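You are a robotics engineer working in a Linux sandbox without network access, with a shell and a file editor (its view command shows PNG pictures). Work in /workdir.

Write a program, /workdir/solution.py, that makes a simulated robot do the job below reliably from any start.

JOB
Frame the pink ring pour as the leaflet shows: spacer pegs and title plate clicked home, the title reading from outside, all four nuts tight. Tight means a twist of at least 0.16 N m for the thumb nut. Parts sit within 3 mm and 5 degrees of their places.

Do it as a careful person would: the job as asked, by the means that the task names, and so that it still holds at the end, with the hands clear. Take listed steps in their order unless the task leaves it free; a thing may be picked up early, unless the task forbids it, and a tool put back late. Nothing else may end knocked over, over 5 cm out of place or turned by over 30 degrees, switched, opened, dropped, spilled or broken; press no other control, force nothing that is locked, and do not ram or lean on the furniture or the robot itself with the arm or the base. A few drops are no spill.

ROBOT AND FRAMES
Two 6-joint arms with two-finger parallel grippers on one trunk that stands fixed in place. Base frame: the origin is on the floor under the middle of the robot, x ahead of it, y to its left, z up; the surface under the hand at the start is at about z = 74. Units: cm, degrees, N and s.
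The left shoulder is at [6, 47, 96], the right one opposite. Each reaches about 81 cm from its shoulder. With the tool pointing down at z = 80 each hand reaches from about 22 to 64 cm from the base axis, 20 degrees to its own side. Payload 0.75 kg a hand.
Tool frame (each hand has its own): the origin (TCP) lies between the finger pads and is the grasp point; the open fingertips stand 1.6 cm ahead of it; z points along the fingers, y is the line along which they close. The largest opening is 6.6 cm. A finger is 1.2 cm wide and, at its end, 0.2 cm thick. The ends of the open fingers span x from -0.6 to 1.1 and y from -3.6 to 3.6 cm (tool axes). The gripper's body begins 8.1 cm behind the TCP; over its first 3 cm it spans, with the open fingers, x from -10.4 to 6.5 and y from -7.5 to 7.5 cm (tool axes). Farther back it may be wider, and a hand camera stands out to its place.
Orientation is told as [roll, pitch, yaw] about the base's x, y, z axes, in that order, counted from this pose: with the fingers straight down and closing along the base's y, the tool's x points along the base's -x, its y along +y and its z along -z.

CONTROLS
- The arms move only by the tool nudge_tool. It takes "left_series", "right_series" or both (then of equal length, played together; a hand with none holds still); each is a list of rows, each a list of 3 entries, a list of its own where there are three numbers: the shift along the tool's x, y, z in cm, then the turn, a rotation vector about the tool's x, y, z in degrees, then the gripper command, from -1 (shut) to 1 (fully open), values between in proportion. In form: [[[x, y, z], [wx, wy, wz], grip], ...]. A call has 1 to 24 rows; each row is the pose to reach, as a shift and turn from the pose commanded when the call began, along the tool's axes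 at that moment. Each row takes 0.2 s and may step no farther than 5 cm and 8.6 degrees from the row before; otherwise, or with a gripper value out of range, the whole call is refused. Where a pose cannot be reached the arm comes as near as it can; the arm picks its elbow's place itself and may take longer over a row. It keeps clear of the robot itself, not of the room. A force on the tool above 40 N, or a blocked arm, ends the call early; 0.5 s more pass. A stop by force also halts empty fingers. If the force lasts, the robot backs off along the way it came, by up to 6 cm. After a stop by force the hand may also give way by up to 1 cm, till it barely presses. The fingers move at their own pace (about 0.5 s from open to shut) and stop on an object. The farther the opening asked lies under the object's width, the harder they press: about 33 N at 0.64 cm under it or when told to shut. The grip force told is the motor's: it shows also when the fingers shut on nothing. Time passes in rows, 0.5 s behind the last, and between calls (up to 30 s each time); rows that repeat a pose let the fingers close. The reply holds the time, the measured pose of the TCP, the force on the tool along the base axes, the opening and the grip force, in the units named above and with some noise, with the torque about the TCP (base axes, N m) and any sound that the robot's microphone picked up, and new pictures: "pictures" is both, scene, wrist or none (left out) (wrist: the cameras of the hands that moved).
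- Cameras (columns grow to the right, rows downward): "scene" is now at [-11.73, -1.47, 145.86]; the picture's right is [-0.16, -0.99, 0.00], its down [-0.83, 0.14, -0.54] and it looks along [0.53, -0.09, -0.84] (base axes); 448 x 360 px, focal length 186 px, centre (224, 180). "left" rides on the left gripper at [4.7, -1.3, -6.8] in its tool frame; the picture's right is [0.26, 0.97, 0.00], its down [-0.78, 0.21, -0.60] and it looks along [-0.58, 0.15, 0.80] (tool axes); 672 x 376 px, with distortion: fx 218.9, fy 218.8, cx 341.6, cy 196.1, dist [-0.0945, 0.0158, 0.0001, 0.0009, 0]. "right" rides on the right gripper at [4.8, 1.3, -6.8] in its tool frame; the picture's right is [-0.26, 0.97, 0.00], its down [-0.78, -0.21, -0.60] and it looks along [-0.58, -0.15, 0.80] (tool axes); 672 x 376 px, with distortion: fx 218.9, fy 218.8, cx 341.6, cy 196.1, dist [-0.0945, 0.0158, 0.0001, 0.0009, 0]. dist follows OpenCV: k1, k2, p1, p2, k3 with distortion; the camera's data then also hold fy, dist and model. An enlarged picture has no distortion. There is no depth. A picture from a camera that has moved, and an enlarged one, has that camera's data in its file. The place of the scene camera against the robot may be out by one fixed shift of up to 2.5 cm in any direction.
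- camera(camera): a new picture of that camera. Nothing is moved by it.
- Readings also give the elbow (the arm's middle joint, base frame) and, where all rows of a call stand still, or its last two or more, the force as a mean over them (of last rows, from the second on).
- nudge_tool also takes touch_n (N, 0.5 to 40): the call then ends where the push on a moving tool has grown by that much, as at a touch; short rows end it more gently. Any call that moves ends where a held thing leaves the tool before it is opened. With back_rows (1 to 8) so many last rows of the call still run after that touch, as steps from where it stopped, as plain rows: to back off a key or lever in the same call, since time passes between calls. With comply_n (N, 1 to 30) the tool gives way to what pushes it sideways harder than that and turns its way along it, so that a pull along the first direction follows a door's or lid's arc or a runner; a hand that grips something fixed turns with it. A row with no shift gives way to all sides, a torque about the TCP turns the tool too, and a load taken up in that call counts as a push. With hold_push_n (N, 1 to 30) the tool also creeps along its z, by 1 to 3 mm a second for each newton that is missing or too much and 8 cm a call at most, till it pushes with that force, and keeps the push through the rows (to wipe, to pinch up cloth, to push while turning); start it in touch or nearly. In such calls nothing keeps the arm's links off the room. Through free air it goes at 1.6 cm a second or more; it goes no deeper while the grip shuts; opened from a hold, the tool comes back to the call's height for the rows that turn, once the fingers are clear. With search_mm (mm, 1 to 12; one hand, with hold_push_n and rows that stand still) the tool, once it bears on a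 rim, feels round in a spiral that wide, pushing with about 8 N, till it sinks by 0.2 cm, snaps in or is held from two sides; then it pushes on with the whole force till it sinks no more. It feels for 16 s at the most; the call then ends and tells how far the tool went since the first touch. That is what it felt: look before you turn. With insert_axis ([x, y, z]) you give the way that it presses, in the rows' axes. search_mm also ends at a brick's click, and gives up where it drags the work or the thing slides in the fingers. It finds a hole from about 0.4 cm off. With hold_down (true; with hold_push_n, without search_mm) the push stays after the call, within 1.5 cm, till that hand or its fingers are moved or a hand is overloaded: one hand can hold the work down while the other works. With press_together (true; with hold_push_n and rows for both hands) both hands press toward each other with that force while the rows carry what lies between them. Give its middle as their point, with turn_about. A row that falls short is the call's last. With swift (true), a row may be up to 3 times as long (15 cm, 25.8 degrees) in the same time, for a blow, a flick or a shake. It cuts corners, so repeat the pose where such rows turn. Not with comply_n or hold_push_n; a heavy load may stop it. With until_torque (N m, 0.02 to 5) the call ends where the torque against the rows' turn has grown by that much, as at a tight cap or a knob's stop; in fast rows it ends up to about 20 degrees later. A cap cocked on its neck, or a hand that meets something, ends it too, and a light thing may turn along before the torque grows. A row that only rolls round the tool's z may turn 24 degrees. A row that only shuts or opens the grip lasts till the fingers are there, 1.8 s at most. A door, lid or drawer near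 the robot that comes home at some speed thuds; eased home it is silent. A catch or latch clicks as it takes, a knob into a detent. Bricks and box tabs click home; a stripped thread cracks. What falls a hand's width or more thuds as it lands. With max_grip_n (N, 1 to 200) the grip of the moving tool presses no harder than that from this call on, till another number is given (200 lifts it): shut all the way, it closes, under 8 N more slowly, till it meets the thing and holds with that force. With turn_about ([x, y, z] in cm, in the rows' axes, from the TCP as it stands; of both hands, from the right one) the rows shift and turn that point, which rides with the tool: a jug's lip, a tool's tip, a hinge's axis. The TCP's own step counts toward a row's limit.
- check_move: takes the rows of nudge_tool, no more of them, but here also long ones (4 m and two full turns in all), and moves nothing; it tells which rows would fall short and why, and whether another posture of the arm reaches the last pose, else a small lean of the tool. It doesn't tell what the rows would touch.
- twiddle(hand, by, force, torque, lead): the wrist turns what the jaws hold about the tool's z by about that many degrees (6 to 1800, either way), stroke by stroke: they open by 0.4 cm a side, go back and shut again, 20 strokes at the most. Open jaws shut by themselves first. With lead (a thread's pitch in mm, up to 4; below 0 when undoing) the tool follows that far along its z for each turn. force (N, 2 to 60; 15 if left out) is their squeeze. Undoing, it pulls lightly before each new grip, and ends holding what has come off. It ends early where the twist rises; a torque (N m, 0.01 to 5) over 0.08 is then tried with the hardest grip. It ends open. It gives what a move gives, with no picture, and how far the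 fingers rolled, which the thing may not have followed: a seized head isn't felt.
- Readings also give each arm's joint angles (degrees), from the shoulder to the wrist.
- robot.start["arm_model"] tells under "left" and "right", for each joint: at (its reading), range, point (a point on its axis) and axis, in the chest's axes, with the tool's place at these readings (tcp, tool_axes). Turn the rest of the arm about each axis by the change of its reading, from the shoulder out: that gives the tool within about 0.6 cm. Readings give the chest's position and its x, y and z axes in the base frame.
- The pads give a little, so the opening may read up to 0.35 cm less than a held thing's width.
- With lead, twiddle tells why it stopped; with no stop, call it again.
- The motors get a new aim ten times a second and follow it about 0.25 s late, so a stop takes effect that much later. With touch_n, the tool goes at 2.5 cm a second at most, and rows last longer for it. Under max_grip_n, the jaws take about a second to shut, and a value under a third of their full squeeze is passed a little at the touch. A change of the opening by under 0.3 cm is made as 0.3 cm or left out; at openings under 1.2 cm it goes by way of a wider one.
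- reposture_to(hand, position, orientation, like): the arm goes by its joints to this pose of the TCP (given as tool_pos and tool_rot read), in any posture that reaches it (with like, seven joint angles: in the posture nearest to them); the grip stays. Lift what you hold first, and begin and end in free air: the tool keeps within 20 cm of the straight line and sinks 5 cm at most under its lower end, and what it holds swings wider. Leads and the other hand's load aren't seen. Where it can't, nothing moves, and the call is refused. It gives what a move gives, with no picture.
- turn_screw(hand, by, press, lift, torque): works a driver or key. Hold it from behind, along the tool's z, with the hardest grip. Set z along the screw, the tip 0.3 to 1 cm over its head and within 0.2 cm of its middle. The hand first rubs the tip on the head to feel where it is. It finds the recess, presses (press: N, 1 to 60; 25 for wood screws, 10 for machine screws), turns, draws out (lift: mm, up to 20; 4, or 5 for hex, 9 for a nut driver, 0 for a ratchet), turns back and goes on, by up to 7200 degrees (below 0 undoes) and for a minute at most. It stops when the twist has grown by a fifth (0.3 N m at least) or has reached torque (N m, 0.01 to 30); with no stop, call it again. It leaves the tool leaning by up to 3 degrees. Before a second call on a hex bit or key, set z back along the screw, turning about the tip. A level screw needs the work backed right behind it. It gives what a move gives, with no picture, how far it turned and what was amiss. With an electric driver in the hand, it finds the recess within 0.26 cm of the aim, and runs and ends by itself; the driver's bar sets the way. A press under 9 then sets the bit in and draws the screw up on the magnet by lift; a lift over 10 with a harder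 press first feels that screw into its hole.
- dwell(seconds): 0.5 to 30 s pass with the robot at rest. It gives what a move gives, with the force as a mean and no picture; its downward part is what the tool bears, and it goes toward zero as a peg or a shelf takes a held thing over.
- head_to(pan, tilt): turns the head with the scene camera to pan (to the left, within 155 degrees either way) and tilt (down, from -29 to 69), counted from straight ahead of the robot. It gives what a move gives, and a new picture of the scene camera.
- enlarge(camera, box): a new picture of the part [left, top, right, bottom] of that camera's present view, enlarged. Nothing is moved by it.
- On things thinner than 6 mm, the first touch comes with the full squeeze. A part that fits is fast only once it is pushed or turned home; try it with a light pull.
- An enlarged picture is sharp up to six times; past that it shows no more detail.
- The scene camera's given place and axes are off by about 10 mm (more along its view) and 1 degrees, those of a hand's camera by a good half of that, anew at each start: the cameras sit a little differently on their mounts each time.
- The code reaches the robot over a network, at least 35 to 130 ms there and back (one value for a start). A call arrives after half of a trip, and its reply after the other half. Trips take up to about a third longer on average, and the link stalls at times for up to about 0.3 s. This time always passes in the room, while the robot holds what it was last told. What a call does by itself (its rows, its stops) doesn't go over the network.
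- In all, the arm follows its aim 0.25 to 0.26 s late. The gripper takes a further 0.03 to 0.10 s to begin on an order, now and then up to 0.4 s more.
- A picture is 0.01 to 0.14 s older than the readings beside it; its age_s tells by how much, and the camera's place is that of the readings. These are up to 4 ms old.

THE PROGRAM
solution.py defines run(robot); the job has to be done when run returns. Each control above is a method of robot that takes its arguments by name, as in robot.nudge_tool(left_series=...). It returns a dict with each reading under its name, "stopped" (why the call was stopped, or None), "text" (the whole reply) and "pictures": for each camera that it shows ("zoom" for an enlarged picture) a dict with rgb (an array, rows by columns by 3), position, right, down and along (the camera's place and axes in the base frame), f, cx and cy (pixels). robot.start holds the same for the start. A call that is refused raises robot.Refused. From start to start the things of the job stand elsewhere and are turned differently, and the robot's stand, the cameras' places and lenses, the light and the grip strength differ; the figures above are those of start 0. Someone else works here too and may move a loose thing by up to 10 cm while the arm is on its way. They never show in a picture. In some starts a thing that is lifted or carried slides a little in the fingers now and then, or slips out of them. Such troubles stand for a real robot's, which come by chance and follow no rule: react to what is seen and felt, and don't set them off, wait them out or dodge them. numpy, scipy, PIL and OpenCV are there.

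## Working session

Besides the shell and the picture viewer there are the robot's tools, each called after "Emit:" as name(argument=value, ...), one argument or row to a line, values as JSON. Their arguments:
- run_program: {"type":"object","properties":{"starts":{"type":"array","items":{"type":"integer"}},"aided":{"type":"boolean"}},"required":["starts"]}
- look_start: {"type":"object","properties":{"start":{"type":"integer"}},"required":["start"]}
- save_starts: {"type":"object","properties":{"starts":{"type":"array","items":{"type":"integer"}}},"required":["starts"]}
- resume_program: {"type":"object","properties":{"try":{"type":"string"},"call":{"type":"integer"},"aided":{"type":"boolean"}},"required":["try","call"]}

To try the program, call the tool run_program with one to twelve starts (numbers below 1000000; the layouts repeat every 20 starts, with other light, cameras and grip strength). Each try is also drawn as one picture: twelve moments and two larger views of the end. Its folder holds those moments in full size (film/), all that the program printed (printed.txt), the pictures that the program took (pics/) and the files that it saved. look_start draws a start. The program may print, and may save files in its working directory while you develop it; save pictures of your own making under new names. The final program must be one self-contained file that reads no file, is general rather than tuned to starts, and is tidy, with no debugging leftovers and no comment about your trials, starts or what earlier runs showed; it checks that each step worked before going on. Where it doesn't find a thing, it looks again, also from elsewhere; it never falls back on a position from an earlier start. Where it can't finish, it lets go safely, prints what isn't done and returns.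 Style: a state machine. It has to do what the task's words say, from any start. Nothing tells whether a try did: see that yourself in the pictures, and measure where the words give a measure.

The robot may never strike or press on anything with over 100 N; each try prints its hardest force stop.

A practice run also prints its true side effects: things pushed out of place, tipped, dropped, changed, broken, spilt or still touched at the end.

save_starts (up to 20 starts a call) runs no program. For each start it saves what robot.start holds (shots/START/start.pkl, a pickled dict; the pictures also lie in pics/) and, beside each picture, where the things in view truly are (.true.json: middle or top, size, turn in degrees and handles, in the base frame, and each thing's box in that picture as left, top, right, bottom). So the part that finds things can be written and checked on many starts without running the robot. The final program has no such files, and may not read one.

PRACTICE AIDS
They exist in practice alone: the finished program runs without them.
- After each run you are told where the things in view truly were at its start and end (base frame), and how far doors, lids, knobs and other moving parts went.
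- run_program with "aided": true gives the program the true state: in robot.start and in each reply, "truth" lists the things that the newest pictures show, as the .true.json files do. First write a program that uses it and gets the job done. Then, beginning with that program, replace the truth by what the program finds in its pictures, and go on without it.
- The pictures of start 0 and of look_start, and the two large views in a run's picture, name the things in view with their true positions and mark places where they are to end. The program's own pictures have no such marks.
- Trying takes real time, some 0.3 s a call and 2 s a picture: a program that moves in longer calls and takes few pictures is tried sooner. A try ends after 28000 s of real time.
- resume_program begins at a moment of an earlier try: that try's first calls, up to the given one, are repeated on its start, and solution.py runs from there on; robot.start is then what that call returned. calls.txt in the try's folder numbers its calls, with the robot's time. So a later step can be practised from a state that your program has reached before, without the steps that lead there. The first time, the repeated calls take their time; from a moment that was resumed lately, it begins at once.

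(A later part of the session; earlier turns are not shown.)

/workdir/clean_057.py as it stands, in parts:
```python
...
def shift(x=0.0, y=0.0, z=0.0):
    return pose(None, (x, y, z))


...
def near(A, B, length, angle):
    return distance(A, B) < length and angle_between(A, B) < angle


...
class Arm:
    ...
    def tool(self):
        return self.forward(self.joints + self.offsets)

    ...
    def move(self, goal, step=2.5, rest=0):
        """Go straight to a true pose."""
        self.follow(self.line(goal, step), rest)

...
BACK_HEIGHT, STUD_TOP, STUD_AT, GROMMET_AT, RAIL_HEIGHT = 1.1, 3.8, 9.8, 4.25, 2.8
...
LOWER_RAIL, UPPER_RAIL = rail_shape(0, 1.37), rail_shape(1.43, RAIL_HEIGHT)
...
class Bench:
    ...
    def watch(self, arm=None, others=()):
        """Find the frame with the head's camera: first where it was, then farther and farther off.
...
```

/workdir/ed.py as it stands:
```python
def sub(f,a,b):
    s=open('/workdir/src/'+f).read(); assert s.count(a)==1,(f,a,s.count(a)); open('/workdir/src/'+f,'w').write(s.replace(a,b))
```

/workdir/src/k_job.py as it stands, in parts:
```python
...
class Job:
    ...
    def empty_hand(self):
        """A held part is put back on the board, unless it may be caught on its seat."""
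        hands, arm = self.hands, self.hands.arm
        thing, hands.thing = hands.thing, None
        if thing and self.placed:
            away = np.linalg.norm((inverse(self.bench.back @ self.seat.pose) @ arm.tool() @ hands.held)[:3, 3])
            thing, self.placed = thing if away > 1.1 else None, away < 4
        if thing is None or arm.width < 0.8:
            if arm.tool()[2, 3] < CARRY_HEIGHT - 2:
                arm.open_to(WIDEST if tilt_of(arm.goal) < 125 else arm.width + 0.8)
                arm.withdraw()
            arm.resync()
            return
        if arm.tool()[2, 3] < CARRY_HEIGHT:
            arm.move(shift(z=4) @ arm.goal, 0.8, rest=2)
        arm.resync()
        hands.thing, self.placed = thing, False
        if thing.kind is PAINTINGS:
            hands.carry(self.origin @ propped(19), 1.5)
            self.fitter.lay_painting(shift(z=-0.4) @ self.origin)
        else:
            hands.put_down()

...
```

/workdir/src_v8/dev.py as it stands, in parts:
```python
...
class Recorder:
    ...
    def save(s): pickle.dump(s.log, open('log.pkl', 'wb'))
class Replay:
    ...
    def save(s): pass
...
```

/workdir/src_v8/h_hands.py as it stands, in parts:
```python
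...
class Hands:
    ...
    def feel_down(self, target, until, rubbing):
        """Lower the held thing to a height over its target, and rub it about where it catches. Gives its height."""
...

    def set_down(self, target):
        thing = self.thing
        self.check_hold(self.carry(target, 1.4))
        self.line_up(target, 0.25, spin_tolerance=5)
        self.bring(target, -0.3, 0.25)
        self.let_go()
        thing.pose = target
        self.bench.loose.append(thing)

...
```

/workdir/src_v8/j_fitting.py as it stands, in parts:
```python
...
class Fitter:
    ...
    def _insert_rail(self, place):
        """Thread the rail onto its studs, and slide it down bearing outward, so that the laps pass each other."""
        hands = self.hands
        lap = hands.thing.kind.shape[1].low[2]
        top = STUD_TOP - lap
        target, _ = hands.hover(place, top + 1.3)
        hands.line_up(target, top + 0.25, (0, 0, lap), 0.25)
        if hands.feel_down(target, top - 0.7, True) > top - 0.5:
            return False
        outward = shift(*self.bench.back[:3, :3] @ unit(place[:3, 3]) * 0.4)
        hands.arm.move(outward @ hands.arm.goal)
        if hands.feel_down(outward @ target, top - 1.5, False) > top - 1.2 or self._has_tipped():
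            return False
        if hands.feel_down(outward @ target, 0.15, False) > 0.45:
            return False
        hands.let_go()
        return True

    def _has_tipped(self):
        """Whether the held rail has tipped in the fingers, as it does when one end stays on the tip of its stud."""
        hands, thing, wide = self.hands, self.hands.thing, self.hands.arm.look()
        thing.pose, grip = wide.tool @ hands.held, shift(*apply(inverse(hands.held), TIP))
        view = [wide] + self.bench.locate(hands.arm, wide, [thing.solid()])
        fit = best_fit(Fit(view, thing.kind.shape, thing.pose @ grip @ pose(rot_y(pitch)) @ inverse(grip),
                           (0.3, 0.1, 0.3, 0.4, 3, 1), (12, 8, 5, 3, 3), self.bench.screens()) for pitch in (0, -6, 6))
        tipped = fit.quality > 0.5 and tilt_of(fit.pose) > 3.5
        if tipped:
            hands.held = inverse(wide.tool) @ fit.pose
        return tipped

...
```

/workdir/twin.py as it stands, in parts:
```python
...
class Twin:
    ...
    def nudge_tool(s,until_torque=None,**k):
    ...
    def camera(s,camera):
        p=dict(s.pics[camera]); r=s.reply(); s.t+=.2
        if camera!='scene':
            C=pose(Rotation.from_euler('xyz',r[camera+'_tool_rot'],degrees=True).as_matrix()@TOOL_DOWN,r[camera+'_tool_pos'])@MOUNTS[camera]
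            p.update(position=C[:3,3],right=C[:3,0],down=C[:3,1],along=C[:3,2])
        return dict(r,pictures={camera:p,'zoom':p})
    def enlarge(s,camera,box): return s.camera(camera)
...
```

View /workdir/sheet210.png

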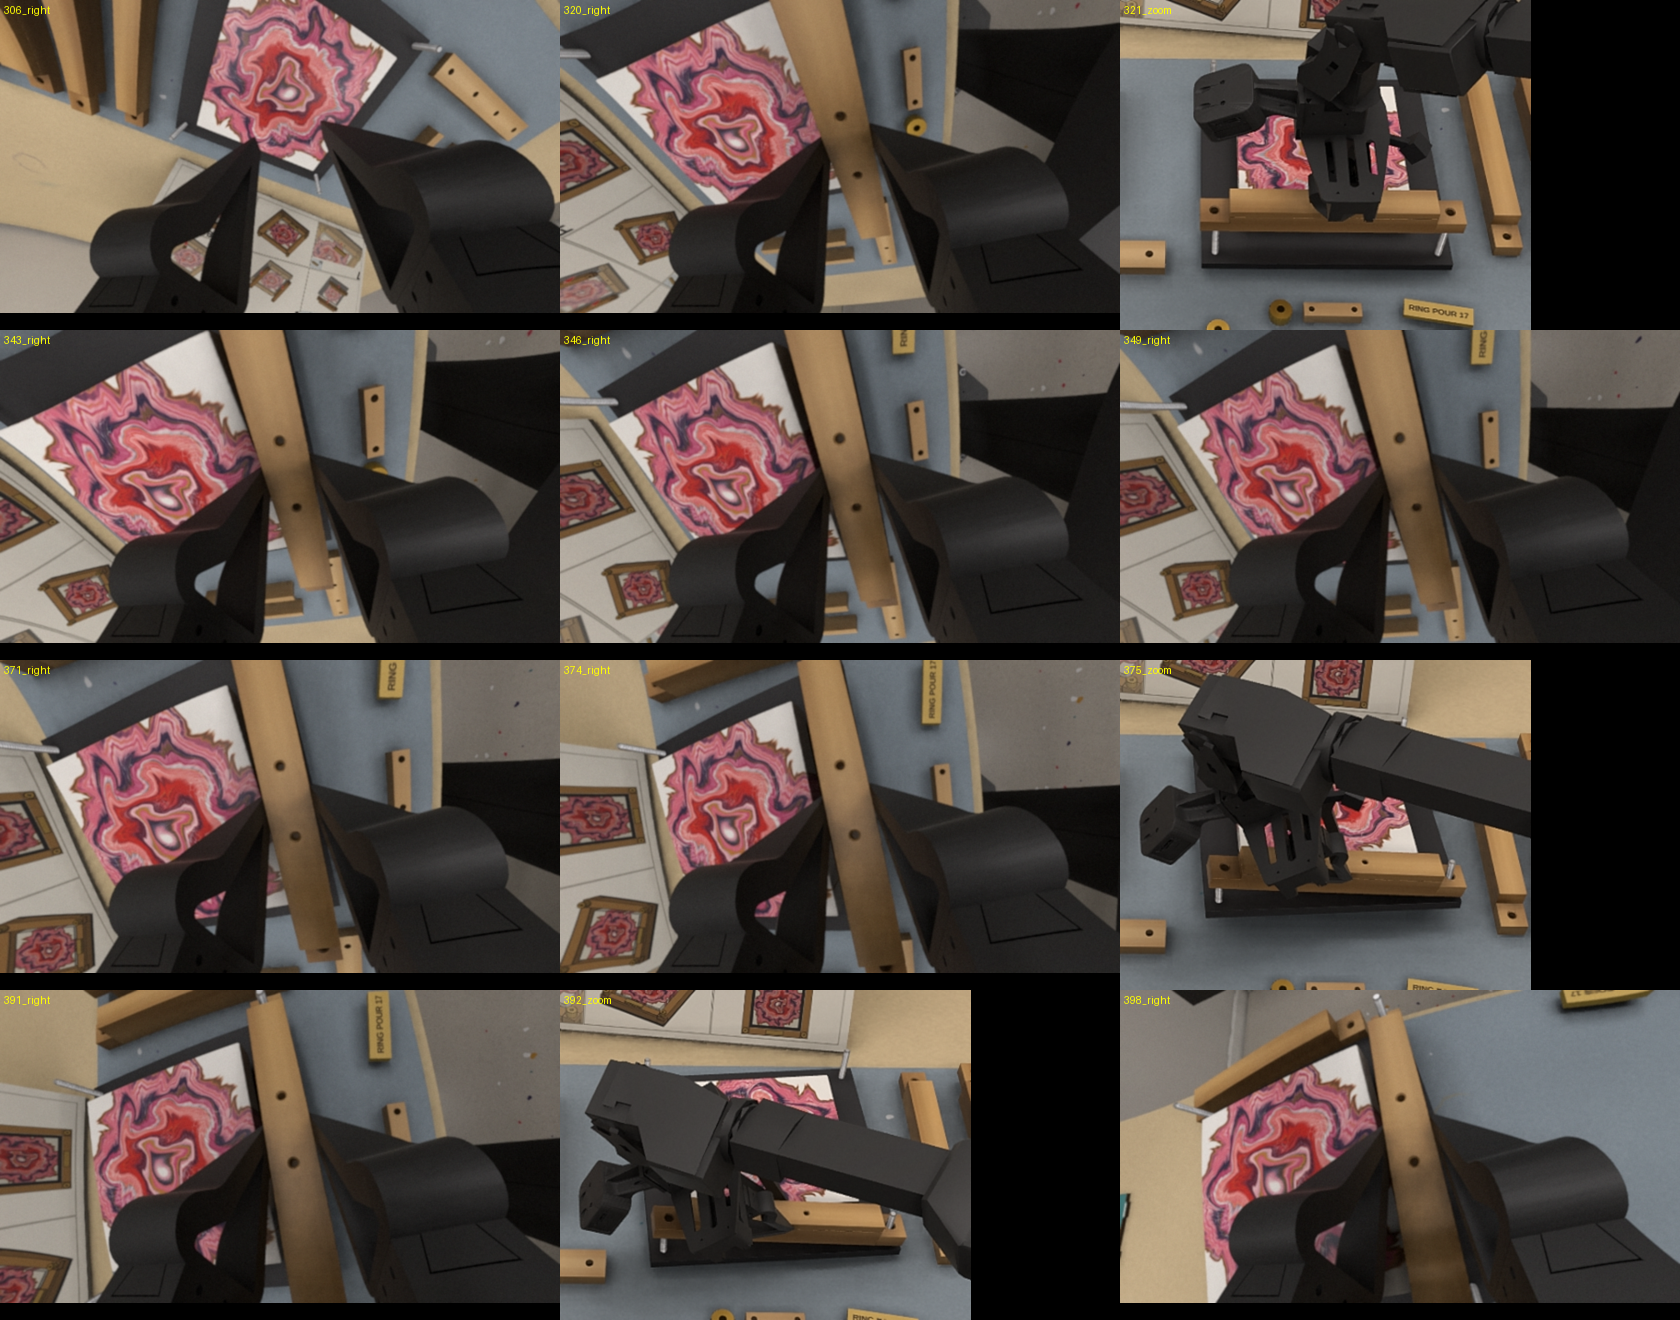

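```bash
cd /workdir && cat src/c_arm.py
```

```text
# ---------------------------------------------------------------------------- arms

LIMITS = np.array([[-170, 170], [-100, 67], [21, 174], [-170, 170], [-100, 122], [-170, 170]])
FRICTION = np.array([0.21, 0.72, 0.33, 0.08, 0.08, 0.18])
STIFFNESS = np.array([350.0, 370, 350, 90, 100, 90])  # N cm for each degree
UPPER_ARM, FOREARM, HAND = np.array([6.0, 0, 30]), 30.0, 20.0
WIDEST = 6.6
TIP = np.array([0.25, 0.0, 1.6])
FINGER = np.array([(x, y, z) for z, xs, ys in ((1.65, (-0.3, 0.85), (0, 0.2)), (-4.0, (-2.5, 2.5), (0.5, 2.5)),
                                                (-5.5, (-2.9, 2.9), (0.65, 2.8)), (-7.3, (-2.1, 2.1), (0.7, 2.8)))
                   for x in xs for y in ys])
SLIDE = Box((-2.1, -7.6, -10.2), (2.1, 7.6, -7.3))
HOUSING = Box((-10.5, -3.5, -24), (7, 3.5, -6.5))
MOTOR = np.array([(-10.4, 0, -10.3), (-10.4, 0, -16.3)])  # the second point: with the hand drawn back


def hand_solids(width):
    return [Hull((FINGER + [0, width / 2, 0]) * [1, side, 1]) for side in (-1, 1)] + [SLIDE]


def hand_points(width):
    """Points on the hand's surface: its fingers, their slide, the camera and the motor."""
    points = []
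    for z in (1.6, 1.1, 0.5, -0.2, -1, -1.8, -2.6, -3.3, -4):
        share = (1.65 - z) / 5.65
        for x in np.linspace(-0.3 - 2.2 * share, 0.85 + 1.65 * share, 3 + int(4 * share)):
            points += [(x, side * (width / 2 + y), z) for side in (-1, 1) for y in (0.5 * share, 0.2 + 2.3 * share)]
    for xs, ys, z in (((-2.1, 0, 2.1), np.linspace(-7.6, 7.6, 13), -7.3), ((4, 5.2, 6.5), np.linspace(-3, 3, 6), -6.5),
                      ((-10.4, -8, -6), (-2, 0, 2), -10.3)):
        points += [(x, y, z) for x in xs for y in ys]
    return np.array(points)


def holding(point, spin=0.0, tilt=0.0):
    """The tool pose that has its fingertips round a point, leaning about the line along which they close."""
    R = rot_z(spin) @ rot_y(-tilt) @ TOOL_DOWN
    return pose(R, point - R @ TIP)


class Arm:
    """One arm, moved in true poses: its joints' zero errors, sag and friction are made up for."""

    def __init__(self, robot, name):
        self.robot, self.name, self.side = robot, name, 1 if name == "right" else -1
        self.shoulder = np.array([6.0, -47.0 * self.side, 96.0])
        self.offsets, self.camera_error = np.zeros(6), np.eye(4)
        self.mounts = []  # the camera's pose in the tool, as told by each picture and the reading before it
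        self.play, self.trim, self.brace = np.zeros((3, 6))
        self.grip, self.aim, self.synced, self.heard = 1.0, None, False, []
        self._read(robot.start)
        self.goal = self.tool()

    # kinematics

    def _chain(self, q):
        swing = rot_z(self.side * q[0])
        elbow = self.shoulder + swing @ rot_y(q[1]) @ UPPER_ARM
        forearm = swing @ rot_y(q[1] + q[2])
        roll = forearm @ rot_z(self.side * q[3])
        return elbow, elbow + FOREARM * forearm[:, 2], forearm, roll, roll @ rot_y(q[4]) @ rot_z(self.side * q[5])

    def forward(self, q):
        _, wrist, _, _, R = self._chain(q)
        return pose(R, wrist + HAND * R[:, 2])

    def backward(self, T, flipped=False):
        """The joints for a tool pose. Beyond its reach the arm points at the pose, stretched out."""
        wrist = T[:3, 3] - HAND * T[:3, 2] - self.shoulder
        upper, crook = np.linalg.norm(UPPER_ARM), np.arctan2(UPPER_ARM[0], UPPER_ARM[2])
        bend = np.arccos(np.clip((wrist @ wrist - upper ** 2 - FOREARM ** 2) / (2 * upper * FOREARM), -1, 1))
        lift = (np.arctan2(np.hypot(wrist[0], wrist[1]), wrist[2]) - crook
                - np.arctan2(FOREARM * np.sin(bend), upper + FOREARM * np.cos(bend)))
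        lift, elbow = np.degrees([lift, bend + crook])
        M, f = (rot_z(heading(wrist)) @ rot_y(lift + elbow)).T @ T[:3, :3], -1 if flipped else 1
        return np.array([self.side * heading(wrist), lift, elbow, self.side * heading(f * M[:2, 2]),
                         f * tilt_of(M), self.side * heading([-f * M[2, 0], f * M[2, 1]])])

    def joints_for(self, T):
        return self.backward(T) - self.offsets

    def slack(self, T):
        """How many degrees the joint nearest its limit has left at a true pose; below 0 it is out of reach."""
        true = self.backward(T)
        q = true - self.offsets
        x, _, z = apply(T, MOTOR).min(0)
        off_body = 8 * min(T[0, 3] - 10 * T[0, 2] - 24, max(x - 21, z - 87.5))
        return min((q - LIMITS[:, 0]).min(), (LIMITS[:, 1] - q).min(), true[2] - LIMITS[2, 0], q[4] - 12, off_body)

    def strain(self, T):
        """How awkward it is for this arm to come to a pose from a little way back."""
        slack = self.slack(T)
        if slack < 4:
            return np.inf
        q = self.joints_for(T @ shift(z=-6))
        if (q < LIMITS[:, 0]).any() or (q > LIMITS[:, 1]).any():
            return np.inf
        return max(25 - slack, 0) / 10 + (self.backward(T)[5] / 120) ** 2

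    def stretch(self, T):
        """A cost for working far from the shoulder."""
        return max(np.hypot(*(T[:3, 3] - HAND * T[:3, 2] - self.shoulder)[:2]) - 52, 0) / 4

    def _sag(self, q):
        elbow, wrist, forearm, roll, R = self._chain(q)

        def load(arm, axis):
            return np.cross(arm, -UP) @ axis / 30

        pitch, hand, camera = forearm[:, 1], 10 * R[:, 2], 5 * R[:, 0]
        return np.array([0, 0.54 + load(0.9 * (elbow - self.shoulder), pitch),
                         0.2 + load(0.45 * (wrist - elbow) + 0.5 * hand, pitch),
                         load(1.4 * hand - 0.3 * camera, self.side * forearm[:, 2]),
                         load(0.4 * hand - 0.5 * camera, roll[:, 1]) - 0.06, load(0.5 * camera, self.side * R[:, 2])])

    # readings

    def _read(self, reply):
        name = self.name
        R = Rotation.from_euler("xyz", reply[name + "_tool_rot"], degrees=True).as_matrix() @ TOOL_DOWN
        self.joints = self.backward(pose(R, reply[name + "_tool_pos"]))
        self.width, self.stopped, self.text = reply[name + "_width"], reply.get("stopped"), reply.get("text", "")
        self.heard += re.findall(r"heard: (.*)", self.text)

    def call(self, control, **arguments):
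        reply = getattr(self.robot, control)(**arguments)
        self._read(reply)
        return reply

    def tool(self):
        return self.forward(self.joints + self.offsets)

    def _picture(self, data):
        """A picture of this hand, with its true camera pose and the fingers that stand in its view."""
        picture = Picture(data)
        self.mounts.append(twist_of(inverse(self.forward(self.joints)) @ picture.told))
        picture.mount = twist(np.median(self.mounts, 0))
        picture.joints = self.backward(picture.told @ inverse(picture.mount))
        picture.tool = self.forward(picture.joints + self.offsets)
        picture.camera = picture.tool @ picture.mount @ self.camera_error
        picture.blockers = [(hand_solids(self.width), picture.tool)]
        return picture

    def look(self):
        return self._picture(self.robot.camera(camera=self.name)["pictures"][self.name])

    def look_closer(self, wide, point, size):
        """An enlarged picture that shows about `size` cm around a point of the present view `wide`."""
        rows, columns = wide.rgb.shape[:2]
        half = np.clip(size / 2 * wide.focal[0] / np.linalg.norm(point - wide.camera[:3, 3]), 32, rows / 2)
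        half = np.array([half * 1.3, half])
        centre = np.clip(wide.pixels(point), half, [columns, rows] - half)
        box = [int(v) for v in np.r_[centre - half, centre + half]]
        return self._picture(self.robot.enlarge(camera=self.name, box=box)["pictures"]["zoom"])

    # motion

    def _command(self, q):
        return self.forward(q - self._sag(q) + FRICTION * self.play + self.trim + self.brace)

    def resync(self):
        """In free air: give the motors an aim whose value is known, at the place where the arm is."""
        self.trim[:], self.brace[:], self.goal = 0, 0, self.tool()
        self.aim = self._command(self.joints)
        angles = Rotation.from_matrix(self.aim[:3, :3] @ TOOL_DOWN).as_euler("xyz", degrees=True)
        self.call("reposture_to", hand=self.name, position=self.aim[:3, 3].tolist(), orientation=angles.tolist(),
                  like=np.insert(self.joints, 2, 0).tolist())
        self.synced = True

    def lose_aim(self):
        """After a stop the robot aims at about the pose that it reads."""
        self.trim[:], self.play[:], self.brace[:] = 0, 0, 0
        self.goal, self.aim, self.synced = self.tool(), self.forward(self.joints), False

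    def _check(self):
        if self.stopped or "out of reach" in self.text:
            self.lose_aim()
            raise Setback(f"the {self.name} arm was stopped: {self.stopped or 'out of reach'}")

    def send(self, aims):
        """Play a list of commanded poses."""
        steps = []
        for aim in aims:
            last = steps[-1] if steps else self.aim
            change = twist_of(inverse(last) @ aim)
            n = int(max(np.linalg.norm(change[:3]) / 4.8, np.linalg.norm(change[3:]) / 8.3)) + 1
            steps += [between(last, aim, (i + 1) / n) for i in range(n)]
        for first in range(0, len(steps), 24):
            batch = steps[first:first + 24]
            changes = [twist_of(inverse(self.aim) @ aim) for aim in batch]
            rows = [[change[:3].tolist(), change[3:].tolist(), self.grip] for change in changes]
            self.call("nudge_tool", **{self.name + "_series": rows})
            self.aim = batch[-1]
            self._check()

    def follow(self, path, rest=0, wobbles=None):
        """Go through a list of true poses, one for each row, and stay at the last for `rest` more rows."""
        aims, before = [], self.joints_for(self.goal)
        for i, T in enumerate(path):
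            q = self.joints_for(T)
            self.play = np.clip(self.play + (q - before) / 0.15, -1, 1)
            aims.append(self._command(q + wobbles[i] if wobbles else q))
            before = q
        self.goal = path[-1]
        self.send(aims + aims[-1:] * rest)

    def line(self, goal, step=2.5, swing=6.0):
        change = twist_of(inverse(self.goal) @ goal)
        n = int(max(np.linalg.norm(change[:3]) / step, np.linalg.norm(change[3:]) / swing)) + 1
        return [between(self.goal, goal, (i + 1) / n) for i in range(n)]

    def move(self, goal, step=2.5, rest=0):
        """Go straight to a true pose."""
        self.follow(self.line(goal, step), rest)

    def _slopes(self, point):
        """How a point of the tool moves, in cm for each degree of each joint."""
        q = self.joints + self.offsets
        here = apply(self.forward(q), point)
        return np.stack([apply(self.forward(q + 0.1 * axis), point) - here for axis in np.eye(6)], 1) / 0.1

    def _steer(self, point, miss, spin):
        """Trim the aim against a miss of a point of the tool. It uses the wrist, which barely sticks."""
        slopes, change = self._slopes(point), np.zeros(6)
        error = self.joints_for(self.goal)[0] - self.joints[0]
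        change[0] = error * (abs(error) > 0.25)
        change[3:5] = np.linalg.lstsq(slopes[:, 3:5], miss - slopes @ change, rcond=0.2)[0]
        spin -= turn_of(self.forward(self.joints + self.offsets + change) @ inverse(self.tool()))[2]
        change[5] = self.side * spin / min(self.goal[2, 2], -0.5)
        self.play = np.where(abs(change) > 0.08, np.sign(change), self.play)
        self.trim = np.clip(self.trim + 0.8 * change, -2.5, 2.5)

    def line_up(self, goal, point=TIP, axis=UP, tolerance=0.06, spin_tolerance=1.5):
        """Come down an axis to a pose in small steps, steering a point of the tool. Tells how far above it ended.

        The arm never goes back up, so the friction in its big joints keeps its direction.
        """
        lift = (apply(self.goal, point) - apply(goal, point)) @ axis
        for _ in range(10):
            miss = apply(goal, point) - apply(self.tool(), point)
            above, spin = -miss @ axis, turn_of(goal @ inverse(self.tool()))[2]
            miss += above * axis
            on_line = np.linalg.norm(miss) < tolerance and abs(spin) < spin_tolerance
            if (on_line and above < 0.12) or lift < -0.8:
                break
            if above > 0.12:
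                lift -= min(above, max(0.3, above / 2))
            if not on_line:
                self._steer(point, miss, spin)
            self.follow([shift(*lift * axis) @ goal], rest=2)
        return (apply(self.tool(), point) - apply(goal, point)) @ axis

    def relax(self):
        """Aim the big joints at where they are, so that they do not creep on."""
        self.trim += self.joints_for(self.goal) - self.joints
        self.trim[:3], self.play[:3], self.goal = 0, 0, self.tool()
        self.follow([self.goal])

    def shift_by_wrist(self, point, miss):
        self._steer(point, miss, 0)
        self.follow([self.goal], rest=1)

    def rub(self, radius, sink):
        """Sink slowly while the wrist rubs the fingertips to and fro, along the lines of a seven-pointed star."""
        slopes = np.linalg.pinv(self._slopes(TIP)[:2, 3:5], 0.2)
        star = [np.zeros(2)] + [rot_z(154 * k)[:2, 0] * radius for k in range(7)] + [np.zeros(2)]
        offsets = [a + share * (b - a) for a, b in zip(star, star[1:]) for share in (0.4, 0.8, 1)]
        wobbles = [np.r_[0, 0, 0, slopes @ offset, 2 * radius * np.sin(np.pi * (i + 1) / 4)]
                   for i, offset in enumerate(offsets)]
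        self.follow([shift(z=-sink * (i + 1) / 24) @ self.goal for i in range(24)], wobbles=wobbles)

    def wrist_roll(self):
        return self.side * self.joints[5]

    def roll_to(self, angle, pace=23.0, **options):
        """Turn the hand about its own axis, toward an angle of the last joint. Tells whether the torque ended that."""
        angle = np.clip(angle - self.wrist_roll(), -24 * pace, 24 * pace)
        angles = np.linspace(0, angle, int(np.ceil(abs(angle) / pace - 1e-6)) + 1).tolist()[1:] or [0.0]
        rows = [[[0, 0, 0], [0, 0, a], self.grip] for a in angles]
        self.call("nudge_tool", **{self.name + "_series": rows}, **options)
        self.aim, self.goal = (T @ flat(0, 0, 0, angles[-1]) for T in (self.aim, self.goal))
        if "torque" in (self.stopped or ""):
            self.lose_aim()
            return True
        self._check()
        return False

    def push(self, force, point=TIP, rest=2):
        """Wind the joints up so that a point of the tool pushes with a force (base axes) without tilting the hand."""
        before, after = self.brace, np.degrees(self._slopes(point)).T @ force / STIFFNESS
        aims, rows = [], int(abs(after - before).max() / 0.5) + 1
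        for share in np.linspace(0, 1, rows + 1)[1:]:
            self.brace = before + share * (after - before)
            aims.append(self._command(self.joints_for(self.goal)))
        self.send(aims + aims[-1:] * rest)

    def travel(self, goal, height, rest=0, step=3.5):
        """Rise to `height`, swing round the shoulder to above the goal, and come down to it."""
        start = self.goal
        top = max(height, min(start[2, 3], goal[2, 3]))
        a, b = (shift(z=max(top - T[2, 3], 0)) @ T for T in (start, goal))
        qa, qb = self.backward(a), self.backward(b)
        n = int(max(np.linalg.norm(a[:3, 3] - b[:3, 3]) / step, abs(qa - qb).max() / (2.1 * step))) + 2
        path = self.line(a, 0.8 * step)
        for share in np.linspace(0, 1, n + 1)[1:]:
            T = self.forward(qa + share * (qb - qa))
            T[2, 3] = max(T[2, 3], a[2, 3] + share * (b[2, 3] - a[2, 3]))
            path.append(T)
        n = int(np.linalg.norm(b[:3, 3] - goal[:3, 3]) / (0.7 * step)) + 1
        path += [between(b, goal, (i + 1) / n) for i in range(n)]
        self.trim[:] = 0
        self.follow(path, rest)

    def set_opening(self, width):
        """The fingers go to this opening during the next move."""
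        self.grip = float(np.clip(2 * width / WIDEST - 1, -1, 1))

    def open_to(self, width):
        self.set_opening(width)
        self.send([self.aim] * 2)

    def withdraw(self, way=5.5):
        """Draw the fingers straight back, into free air."""
        self.move(self.goal @ shift(z=-way), 1.2, rest=3)
        if not self.synced:
            self.resync()

    def park(self):
        goal = pose(rot_z(10 * self.side) @ TOOL_DOWN, self.shoulder + [20, 0, 6])
        if distance(self.goal, goal) > 1:
            self.travel(goal, 88, step=4.5)
```

```bash
cd /workdir && python3 - <<'E'
from PIL import Image, ImageDraw
d='runs/057_start210/pics/'
names=['321_zoom','344_zoom','347_zoom','350_zoom','372_zoom','375_zoom']
W,H=640,514
S=Image.new('RGB',(W*3,H*2))
for i,n in enumerate(names):
    im=Image.open(d+n+'.png').convert('RGB').resize((W,H)); ImageDraw.Draw(im).text((4,4),n,fill=(255,255,0))
    S.paste(im,((i%3)*W,(i//3)*H))
S.save('sheet210b.png')
E
cat src/d_shapes.py | sed -n 1,140p; cat mk.sh; cat x1.py | head -60; ls src; nproc
```

```text
# ---------------------------------------------------------------------------- the kit
# Origins: the frame back's top face, a peg's disc top, a nut's top, the plate's face, a rail's and the picture's foot.

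BACK_HEIGHT, STUD_TOP, STUD_AT, GROMMET_AT, RAIL_HEIGHT = 1.1, 3.8, 9.8, 4.25, 2.8
ON_ITS_SIDE = 64  # the tilt beyond which a part has fallen over
CORNERS = np.array([(-1, -1), (-1, 1), (1, 1), (1, -1)])
SLAB = [Box((-11, -11, -0.88), (11, 11, 0), DARK, 0.4)]
STUDS = ([Cone(corner * STUD_AT, (0, 3.5), 0.285, BLUISH, 8, (False, False)) for corner in CORNERS]
         + [Cone(corner * STUD_AT, STUD_TOP, 0.2, None, 8) for corner in CORNERS])
GROMMETS = ([Cone(corner * GROMMET_AT, 0, 0.76, LIGHT, 16) for corner in CORNERS]
            + [Cone(corner * GROMMET_AT, 0, 0.37, DARK, 12) for corner in CORNERS])
BACK = SLAB + STUDS + GROMMETS
PEG = [Cone((0, 0), (-0.8, 0), 1.3, LIGHT, 40), Cone((0, 0), (0, 0.4), 0.7, None, 12, (True, False), 0),
       Cone((0, 0), (0.4, 1.1), (0.7, 0.2), None, 14, (False, True), 0.2),
       Cone((0, 0), (-1.33, -0.8), 0.3, None, 10, (False, True), 0.15),
       Cone((0, 0), (-1.5, -1.33), (0.2, 0.3), None, 10, (True, False), 0)]
NUT = [Cone((0, 0), (-1.2, -0.1), 0.99, WARM, 32, (True, False), 0.15), Cone((0, 0), 0, 0.935, None, 32),
       Cone((0, 0), 0, 0.333, DARK, 16)]
PLATE = [Box((-0.79, -2.9, -0.49), (0.79, 2.9, 0), WARM, 0.2)] + [
    Cone((0, side * 1.8), (-1.05, -0.49), 0.19, None, 6) for side in (-1, 1)]
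TITLE = np.array([[mark == "#" for mark in row] for row in (
    "########...##..###...##...#######.......#######....######...###....##..########.......###....######.",
    "##.....##..##..####..##..##.....#.......##....##.###....###.###....##..##....##......#.##........##.",
    "########...##..#..##.##..##...####......########.##......##.###....##..########........##.......##..",
    "##...###...##..#...####..##.....##......##.......###....###.###....##..##..###.........##......##...",
    "##.....##..##..#....###...########......##.........#######...#######...##....##......######...##....",
)], np.float32)
PAINTING = [Box((-7.6, -7.6, 0), (7.6, 7.6, 1.8), None, 0.4)]


def rail_shape(low, high):
    """A rail whose half laps lie between these heights."""
    laps = [Box((start, -1.2, low), (end, 1.2, high), WARM, 0.25) for start, end in ((-11, -8.56), (8.56, 11))]
    holes = [Cone((side * STUD_AT, 0), high, 0.44, DARK, 12) for side in (-1, 1)]
    return [Box((-8.56, -1.2, 0), (8.56, 1.2, RAIL_HEIGHT), WARM, 0.4)] + laps + holes


LOWER_RAIL, UPPER_RAIL = rail_shape(0, 1.37), rail_shape(1.43, RAIL_HEIGHT)
PLATE_HOLES = [Cone((side * 1.8, 0), RAIL_HEIGHT, 0.3, DARK, 12) for side in (-1, 1)]


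# The work board, about the middle of the frame's place on it: its top, the racks for the small parts, the bars
# that carry the picture, the table, and the room that the leaflet behind it takes up.
BOARD = [Box((-18.5, -38, -0.6), (15, 38, 0), None, 1.0, False)]
RACKS = [Box((-11.5, 14.3, 0), (-8.9, 32.7, 0.9), WARM), Box((-16.2, -2.6, 0), (-14.8, 2.6, 0.7), WARM)]
BARS = [Box((-4.2, y - 0.6, 0), (10, y + 0.6, 2.4), WARM) for y in (20.5, 26.5)]
TABLE = [Box((-20, -90, -5), (60, 90, -0.6))]
LEAFLET = [Box((17 + 0.7 * z, -45, z), (60, 45, z + 3)) for z in range(0, 24, 3)]


class Kind:
    """A sort of part: its looks, how it may lie, and how the fingers may hold it.

    `half` is half its length and width, `rest` the height of its origin when it stands on level ground, `turns`
    are the turns that leave it unchanged, and `tilts` the ways it may lean. Each hold is a cost, the width between
    the fingers and a tool pose in the part's axes; the fingers open `spare` wider than that. `mounting` are the
    holds by which it can be put on the frame. `lying` and `held` are the freedoms of its fits.

    Where a fit is poorer than `doubtful`, the poses in `fallen` are tried too. A fallen part is taken by a hold in
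    `rolling`. `righting` lists sets of poses to let it go in: in the first it settles upright, the others lead there.
    """

    def __init__(self, name, shape, half, rest, turns, tilts, holds, spare, lying, held, mounting=None):
        self.name, self.shape, self.rest, self.spare = name, shape, rest, spare
        self.holds, self.mounting, self.lying, self.held = holds, mounting or holds, lying, held
        self.size, self.small = 2 * max(half) + 2.2, max(half) < 4
        xs, ys = (np.linspace(-h, h, 3 + int(h)) for h in half)
        self.footprint = np.array([(x, y, 0.3 - rest) for x in xs for y in ys])
        self.corners = np.concatenate([shape[0].edges(side * 99 * UP)[:, :3] for side in (-1, 1)])
        self.turns = [flat(0, 0, 0, angle) for angle in turns]
        self.tilts = [np.eye(4)] + list(tilts)
        self.doubtful, self.fallen, self.rolling, self.righting = 0, [], [], []


def tipped(angle, step=30):
    return [pose(lean(azimuth, angle)) for azimuth in range(0, 360, step)]


def round_kind(name, shape, radius, rest, depth, tilt, toppling, fallen, mounting=None):
    holds = [((angle / 16) ** 2, 2 * radius, holding((0, 0, abs(angle) / 200 - depth), 0, angle))
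             for angle in range(-32, 33, 8)]
    kind = Kind(name, shape, (radius, radius), rest, range(0, 360, 15), tipped(tilt), holds, 1.1,
                (1, 1, 1, 15, 15, 0.1), (0.3, 0.3, 0.3, 5, 5, 0.1), mounting)
    kind.doubtful = 0.8
    kind.fallen = [shift(z=radius - rest) @ T @ shift(*-shape[0].middle) for angle in fallen for T in tipped(angle)]
    kind.rolling = [(0, 2 * radius, holding(shape[0].middle, 0, side * angle) @ shift(z=0.3))
                    for side in (-1, 1) for angle in range(45, 136, 10)]
    kind.righting = [[shift(z=0.45) @ T for T in tipped(toppling, 60)], [shift(z=0.3) @ T for T in kind.fallen[-12::3]]]
    return kind


def rail_kind(name, shape):
    holds = [(abs(tilt) / 10 + (abs(x) / 4.5) ** 2, 2.4, holding((x, 0, 1.75), 0, tilt))
             for x in (-6, -4.5, -2.5, 0, 2.5, 4.5, 6) for tilt in (-25, -12, 0, 12, 25)]
    kind = Kind(name, shape, (11, 1.2), 0, (0, 180), [], holds, 0.8,
                (1, 1, 0.03, 0.2, 0.2, 5), (0.3, 0.1, 0.15, 0.4, 1, 1))
    kind.doubtful = 0.88
    kind.fallen = [pose(rot_y(pitch), z * UP) for z, pitch in ((BACK_HEIGHT, 0), (1.5, -8), (1.5, 8))]
    return kind


def plate_kind():
    def hold(spin, tilt):
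        """The fingertips stay above the plate's underside, so that they can push it home."""
        return holding((0, 0, 0.5 * np.sin(np.radians(abs(tilt))) - 0.47), spin, tilt)

    def rolled(angle, z=0.0):
        return [pose(rot_y(side * angle), z * UP) for side in (-1, 1)]

    holds = [((tilt / 16) ** 2, 1.58, hold(spin, tilt)) for spin in (-90, 90) for tilt in range(-32, 33, 8)]
    holds += [(1.5 + (tilt / 20) ** 2, 5.8, hold(spin, tilt)) for spin in (0, 180) for tilt in range(-48, 49, 8)]
    kind = Kind("title plate", PLATE, (0.8, 2.9), 1.1, (0,), rolled(30) + rolled(55), holds, 0.8,
                (1, 1, 1, 15, 15, 10), (0.3, 0.3, 0.3, 5, 5, 3))
    kind.doubtful, kind.fallen = 0.55, rolled(180, -1.1)[:1] + rolled(90, -0.3)
    kind.rolling = [(0, 5.8, holding((0, 0, -0.5), spin, side * angle))
                    for spin in (0, 180) for side in (-1, 1) for angle in range(55, 176, 10)]
    kind.righting = [rolled(43), rolled(96, -0.15), rolled(180, -0.95)[:1]]
    return kind


NUT_GRIP = pose(TOOL_DOWN, (0, 0, 0.75))
PEGS = round_kind("spacer peg", PEG, 1.3, 1.5, 0.62, 33, 55, (90, 135))
NUTS = round_kind("thumb nut", NUT, 1.0, 1.2, 0.85, 25, 35, (90,), [(0, 2.0, NUT_GRIP)])
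PLATES = plate_kind()
DRILLED_RAILS, LOWER_RAILS = rail_kind("drilled rail", LOWER_RAIL), rail_kind("lower rail", LOWER_RAIL)
UPPER_RAILS = rail_kind("upper rail", UPPER_RAIL)
PAINTINGS = Kind("picture", PAINTING, (7.6, 7.6), 0, (0,), [], [], WIDEST, (1, 1, 0.3, 2, 2, 3), (1, 1, 0.5, 4, 2, 3))


class Thing:
    """A loose part. `remembered` marks one that a hand has seen, and that the head may not see."""

    def __init__(self, kind, T, remembered=False):
        self.kind, self.pose, self.remembered = kind, T, remembered

    def solid(self):
        return self.kind.shape, self.pose

    def has_fallen(self):
        return bool(self.kind.rolling) and tilt_of(self.pose) > ON_ITS_SIDE
#!/bin/bash
# mk.sh [experiment.py] : build solution.py (dev) and lib.py
cd /workdir
cat src/[a-z]_*.py src/dev.py > lib.py
if [ -n "$1" ]; then (echo "import sys; sys.path.insert(0,'/workdir')"; echo "from lib import *"; cat $1; echo "def run(robot): harness(robot, main)") > solution.py; fi
python3 -c "import lib"
def main(r): go(r, stop=lambda job, name: job.setbacks > 24 or r.t > 3400)
a_geometry.py
b_vision.py
c_arm.py
d_shapes.py
dev.py
e_survey.py
f_finding.py
g_bench.py
h_hands.py
i_turning.py
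j_fitting.py
k_job.py
2
```

View /workdir/sheet210b.png

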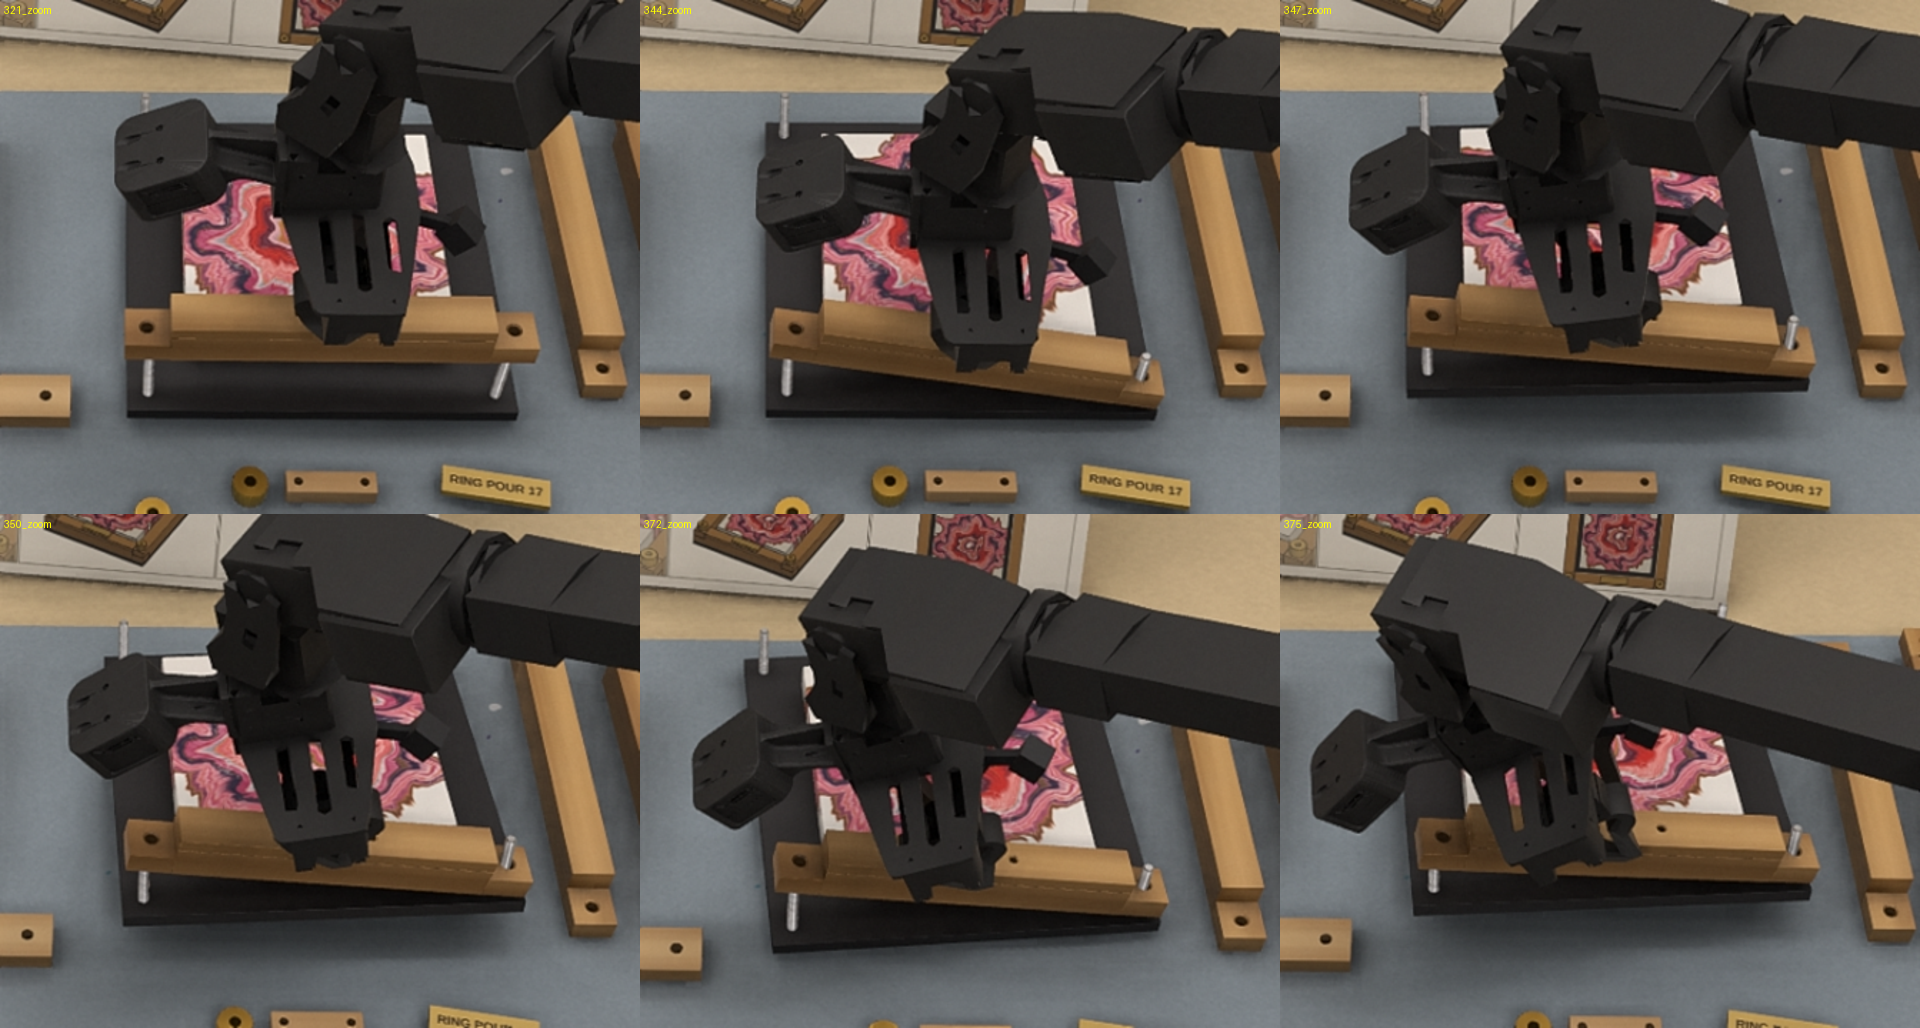

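```bash
cd /workdir && cp -r src src_v9 && python3 - <<'E'
from ed import sub
sub('j_fitting.py', '''        if hands.feel_down(target, top - 0.7, True) > top - 0.5:
            return False
''', '''        if hands.feel_down(target, top - 0.7, True) > top - 0.5 or self._has_tipped():
            return False
''')
sub('j_fitting.py', '''        """Whether the held rail has tipped in the fingers, as it does when one end stays on the tip of its stud."""
''', '''        """Whether the held rail has tipped in the fingers, as it does when one end stays on the tip of its stud.

        Pushed on from there, it would wedge itself on the other stud.
        """
''')
sub('h_hands.py', '''    def set_down(self, target):
''', '''    def lift_clear(self, thing):
        """Lift a held thing off the frame. If the frame comes along, lower it again. Tells whether it came free."""
        arm, bench, low = self.arm, self.bench, self.arm.goal

        def frame():
            return bench.back if bench.watch(arm, [(thing.kind.shape, arm.tool() @ self.held)]) else None

        before = frame()
        arm.move(shift(z=4) @ low, 0.8, rest=2)
        after = frame()
        if before is None or after is not None and near(before, after, 1, 3):
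            return True
        arm.move(low, 0.8, rest=2)
        bench.back = before
        return False

    def set_down(self, target):
''')
sub('k_job.py', '''            thing, self.placed = thing if away > 1.1 else None, away < 4
''', '''            wedged = thing.kind.shape is LOWER_RAIL and 1.1 < away < STUD_TOP and not hands.lift_clear(thing)
            thing, self.placed = thing if away > 1.1 and not wedged else None, away < 4
''')
E
./final.sh; cp solution.py clean_058.py; diff clean_057.py clean_058.py
cat > solution.py <<'E'
import numpy as np
from scipy.spatial.transform import Rotation
def run(robot):
    p = robot.camera(camera="scene")["pictures"]["scene"]
    d = np.array([42, -11, 78]) - p["position"]
    u = p["cx"] + p["f"] * (d @ p["right"]) / (d @ p["along"]); v = p["cy"] + p["f"] * (d @ p["down"]) / (d @ p["along"])
    box = [int(u - 42), int(v - 36), int(u + 42), int(v + 32)]
    robot.enlarge(camera="scene", box=box); robot.camera(camera="right")
    R = Rotation.from_euler("xyz", robot.start["right_tool_rot"], degrees=True).as_matrix() @ np.diag([-1, 1, -1])
    for h in (2.2, 2.2):
        rows = [[(R.T @ [0, 0, h * s]).tolist(), [0, 0, 0], -1] for s in (0.5, 1, 1, 1)]
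        r = robot.nudge_tool(right_series=rows); print(r["right_tool_pos"], r["stopped"])
        robot.enlarge(camera="scene", box=box)
E
```

```text
0
2458 solution.py
1696a1697,1712
>     def lift_clear(self, thing):
>         """Lift a held thing off the frame. If the frame comes along, lower it again. Tells whether it came free."""
>         arm, bench, low = self.arm, self.bench, self.arm.goal
> 
>         def frame():
>             return bench.back if bench.watch(arm, [(thing.kind.shape, arm.tool() @ self.held)]) else None
> 
>         before = frame()
>         arm.move(shift(z=4) @ low, 0.8, rest=2)
>         after = frame()
>         if before is None or after is not None and near(before, after, 1, 3):
>             return True
>         arm.move(low, 0.8, rest=2)
>         bench.back = before
>         return False
> 
1989c2005
<         if hands.feel_down(target, top - 0.7, True) > top - 0.5:
---
>         if hands.feel_down(target, top - 0.7, True) > top - 0.5 or self._has_tipped():
2001c2017,2020
<         """Whether the held rail has tipped in the fingers, as it does when one end stays on the tip of its stud."""
---
>         """Whether the held rail has tipped in the fingers, as it does when one end stays on the tip of its stud.
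> 
>         Pushed on from there, it would wedge itself on the other stud.
>         """
2405c2424,2425
<             thing, self.placed = thing if away > 1.1 else None, away < 4
---
>             wedged = thing.kind.shape is LOWER_RAIL and 1.1 < away < STUD_TOP and not hands.lift_clear(thing)
>             thing, self.placed = thing if away > 1.1 and not wedged else None, away < 4
```

Emit:
resume_program(
  try="057_start210",
  call=296,
)

```text
start 210: the program ran to its end; ended at 474 s after 7 calls; force stops 0; side effects: frame rail0 is still touched; picture: runs/058_start210/film.png
truly, at the start (base frame, cm): frame back middle [46.8, -11.0, 77.0], turned -90.0 degrees; pink ring pour middle [49.7, 12.5, 77.9], turned -90.0 degrees; drilled rail middle [48.8, -38.2, 76.0], turned -180.0 degrees; plain rail middle [48.8, -27.0, 76.0], turned -180.0 degrees; plain rail middle [48.8, -32.6, 76.0], turned -180.0 degrees; plain rail middle [48.8, -43.8, 76.0], turned -180.0 degrees; spacer peg middle [30.9, 15.3, 75.9], turned -57.0 degrees; spacer peg middle [33.8, 9.8, 75.8], turned -163.0 degrees; spacer peg middle [29.6, 21.1, 75.9], turned -173.0 degrees; spacer peg middle [29.6, -13.9, 75.8], turned 36.0 degrees; thumb nut middle [29.4, -1.3, 75.2], turned 32.0 degrees; thumb nut middle [29.2, -42.9, 75.2], turned 75.0 degrees; thumb nut middle [31.4, -6.6, 75.2], turned -29.0 degrees; thumb nut middle [35.0, -44.1, 75.2], turned 90.0 degrees; title plate middle [31.4, -19.9, 75.1], turned -99.0 degrees; framing work board middle [45.0, -11.0, 75.5], turned -90.0 degrees
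truly, at the end (base frame, cm): frame back middle [46.6, -11.2, 78.1], turned -90.0 degrees; pink ring pour middle [46.6, -11.2, 78.5], turned -90.0 degrees; drilled rail middle [37.1, -11.4, 81.9], turned -91.0 degrees; plain rail middle [48.8, -27.0, 76.0], turned -180.0 degrees; plain rail middle [48.8, -32.6, 76.0], turned -180.0 degrees; plain rail middle [48.8, -43.8, 76.0], turned -180.0 degrees; spacer peg middle [50.8, -15.4, 77.0], turned -44.0 degrees; spacer peg middle [42.3, -6.9, 77.7], turned -145.0 degrees; spacer peg middle [50.8, -6.9, 76.9], turned 126.0 degrees; spacer peg middle [42.3, -15.4, 77.8], turned -58.0 degrees; thumb nut middle [29.4, -1.3, 75.2], turned 32.0 degrees; thumb nut middle [31.4, -6.6, 75.2], turned -29.0 degrees; title plate middle [31.4, -19.9, 75.1], turned -99.0 degrees; framing work board middle [45.0, -11.0, 75.5], turned -90.0 degrees; leaflet middle [75.7, -1.0, 87.3], turned -96.0 degrees
[36.94, -11.25, 81.85] None
[36.93, -11.3, 83.91] None
```

```bash
cd /workdir && cp clean_057.py solution.py && ls runs/058_start210/pics | grep png | tail -6 && python3 - <<'E'
from PIL import Image, ImageDraw
import glob
fs=sorted(glob.glob('runs/058_start210/pics/*zoom.png'))[-3:]
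W,H=640,514
S=Image.new('RGB',(W*3,H))
for i,n in enumerate(fs):
    im=Image.open(n).convert('RGB').resize((W,H)); ImageDraw.Draw(im).text((4,4),n,fill=(255,255,0))
    S.paste(im,(i*W,0))
S.save('sheet210c.png')
E
```

```text
340_scene.png
341_zoom.png
342_right.png
344_zoom.png
346_zoom.png
```

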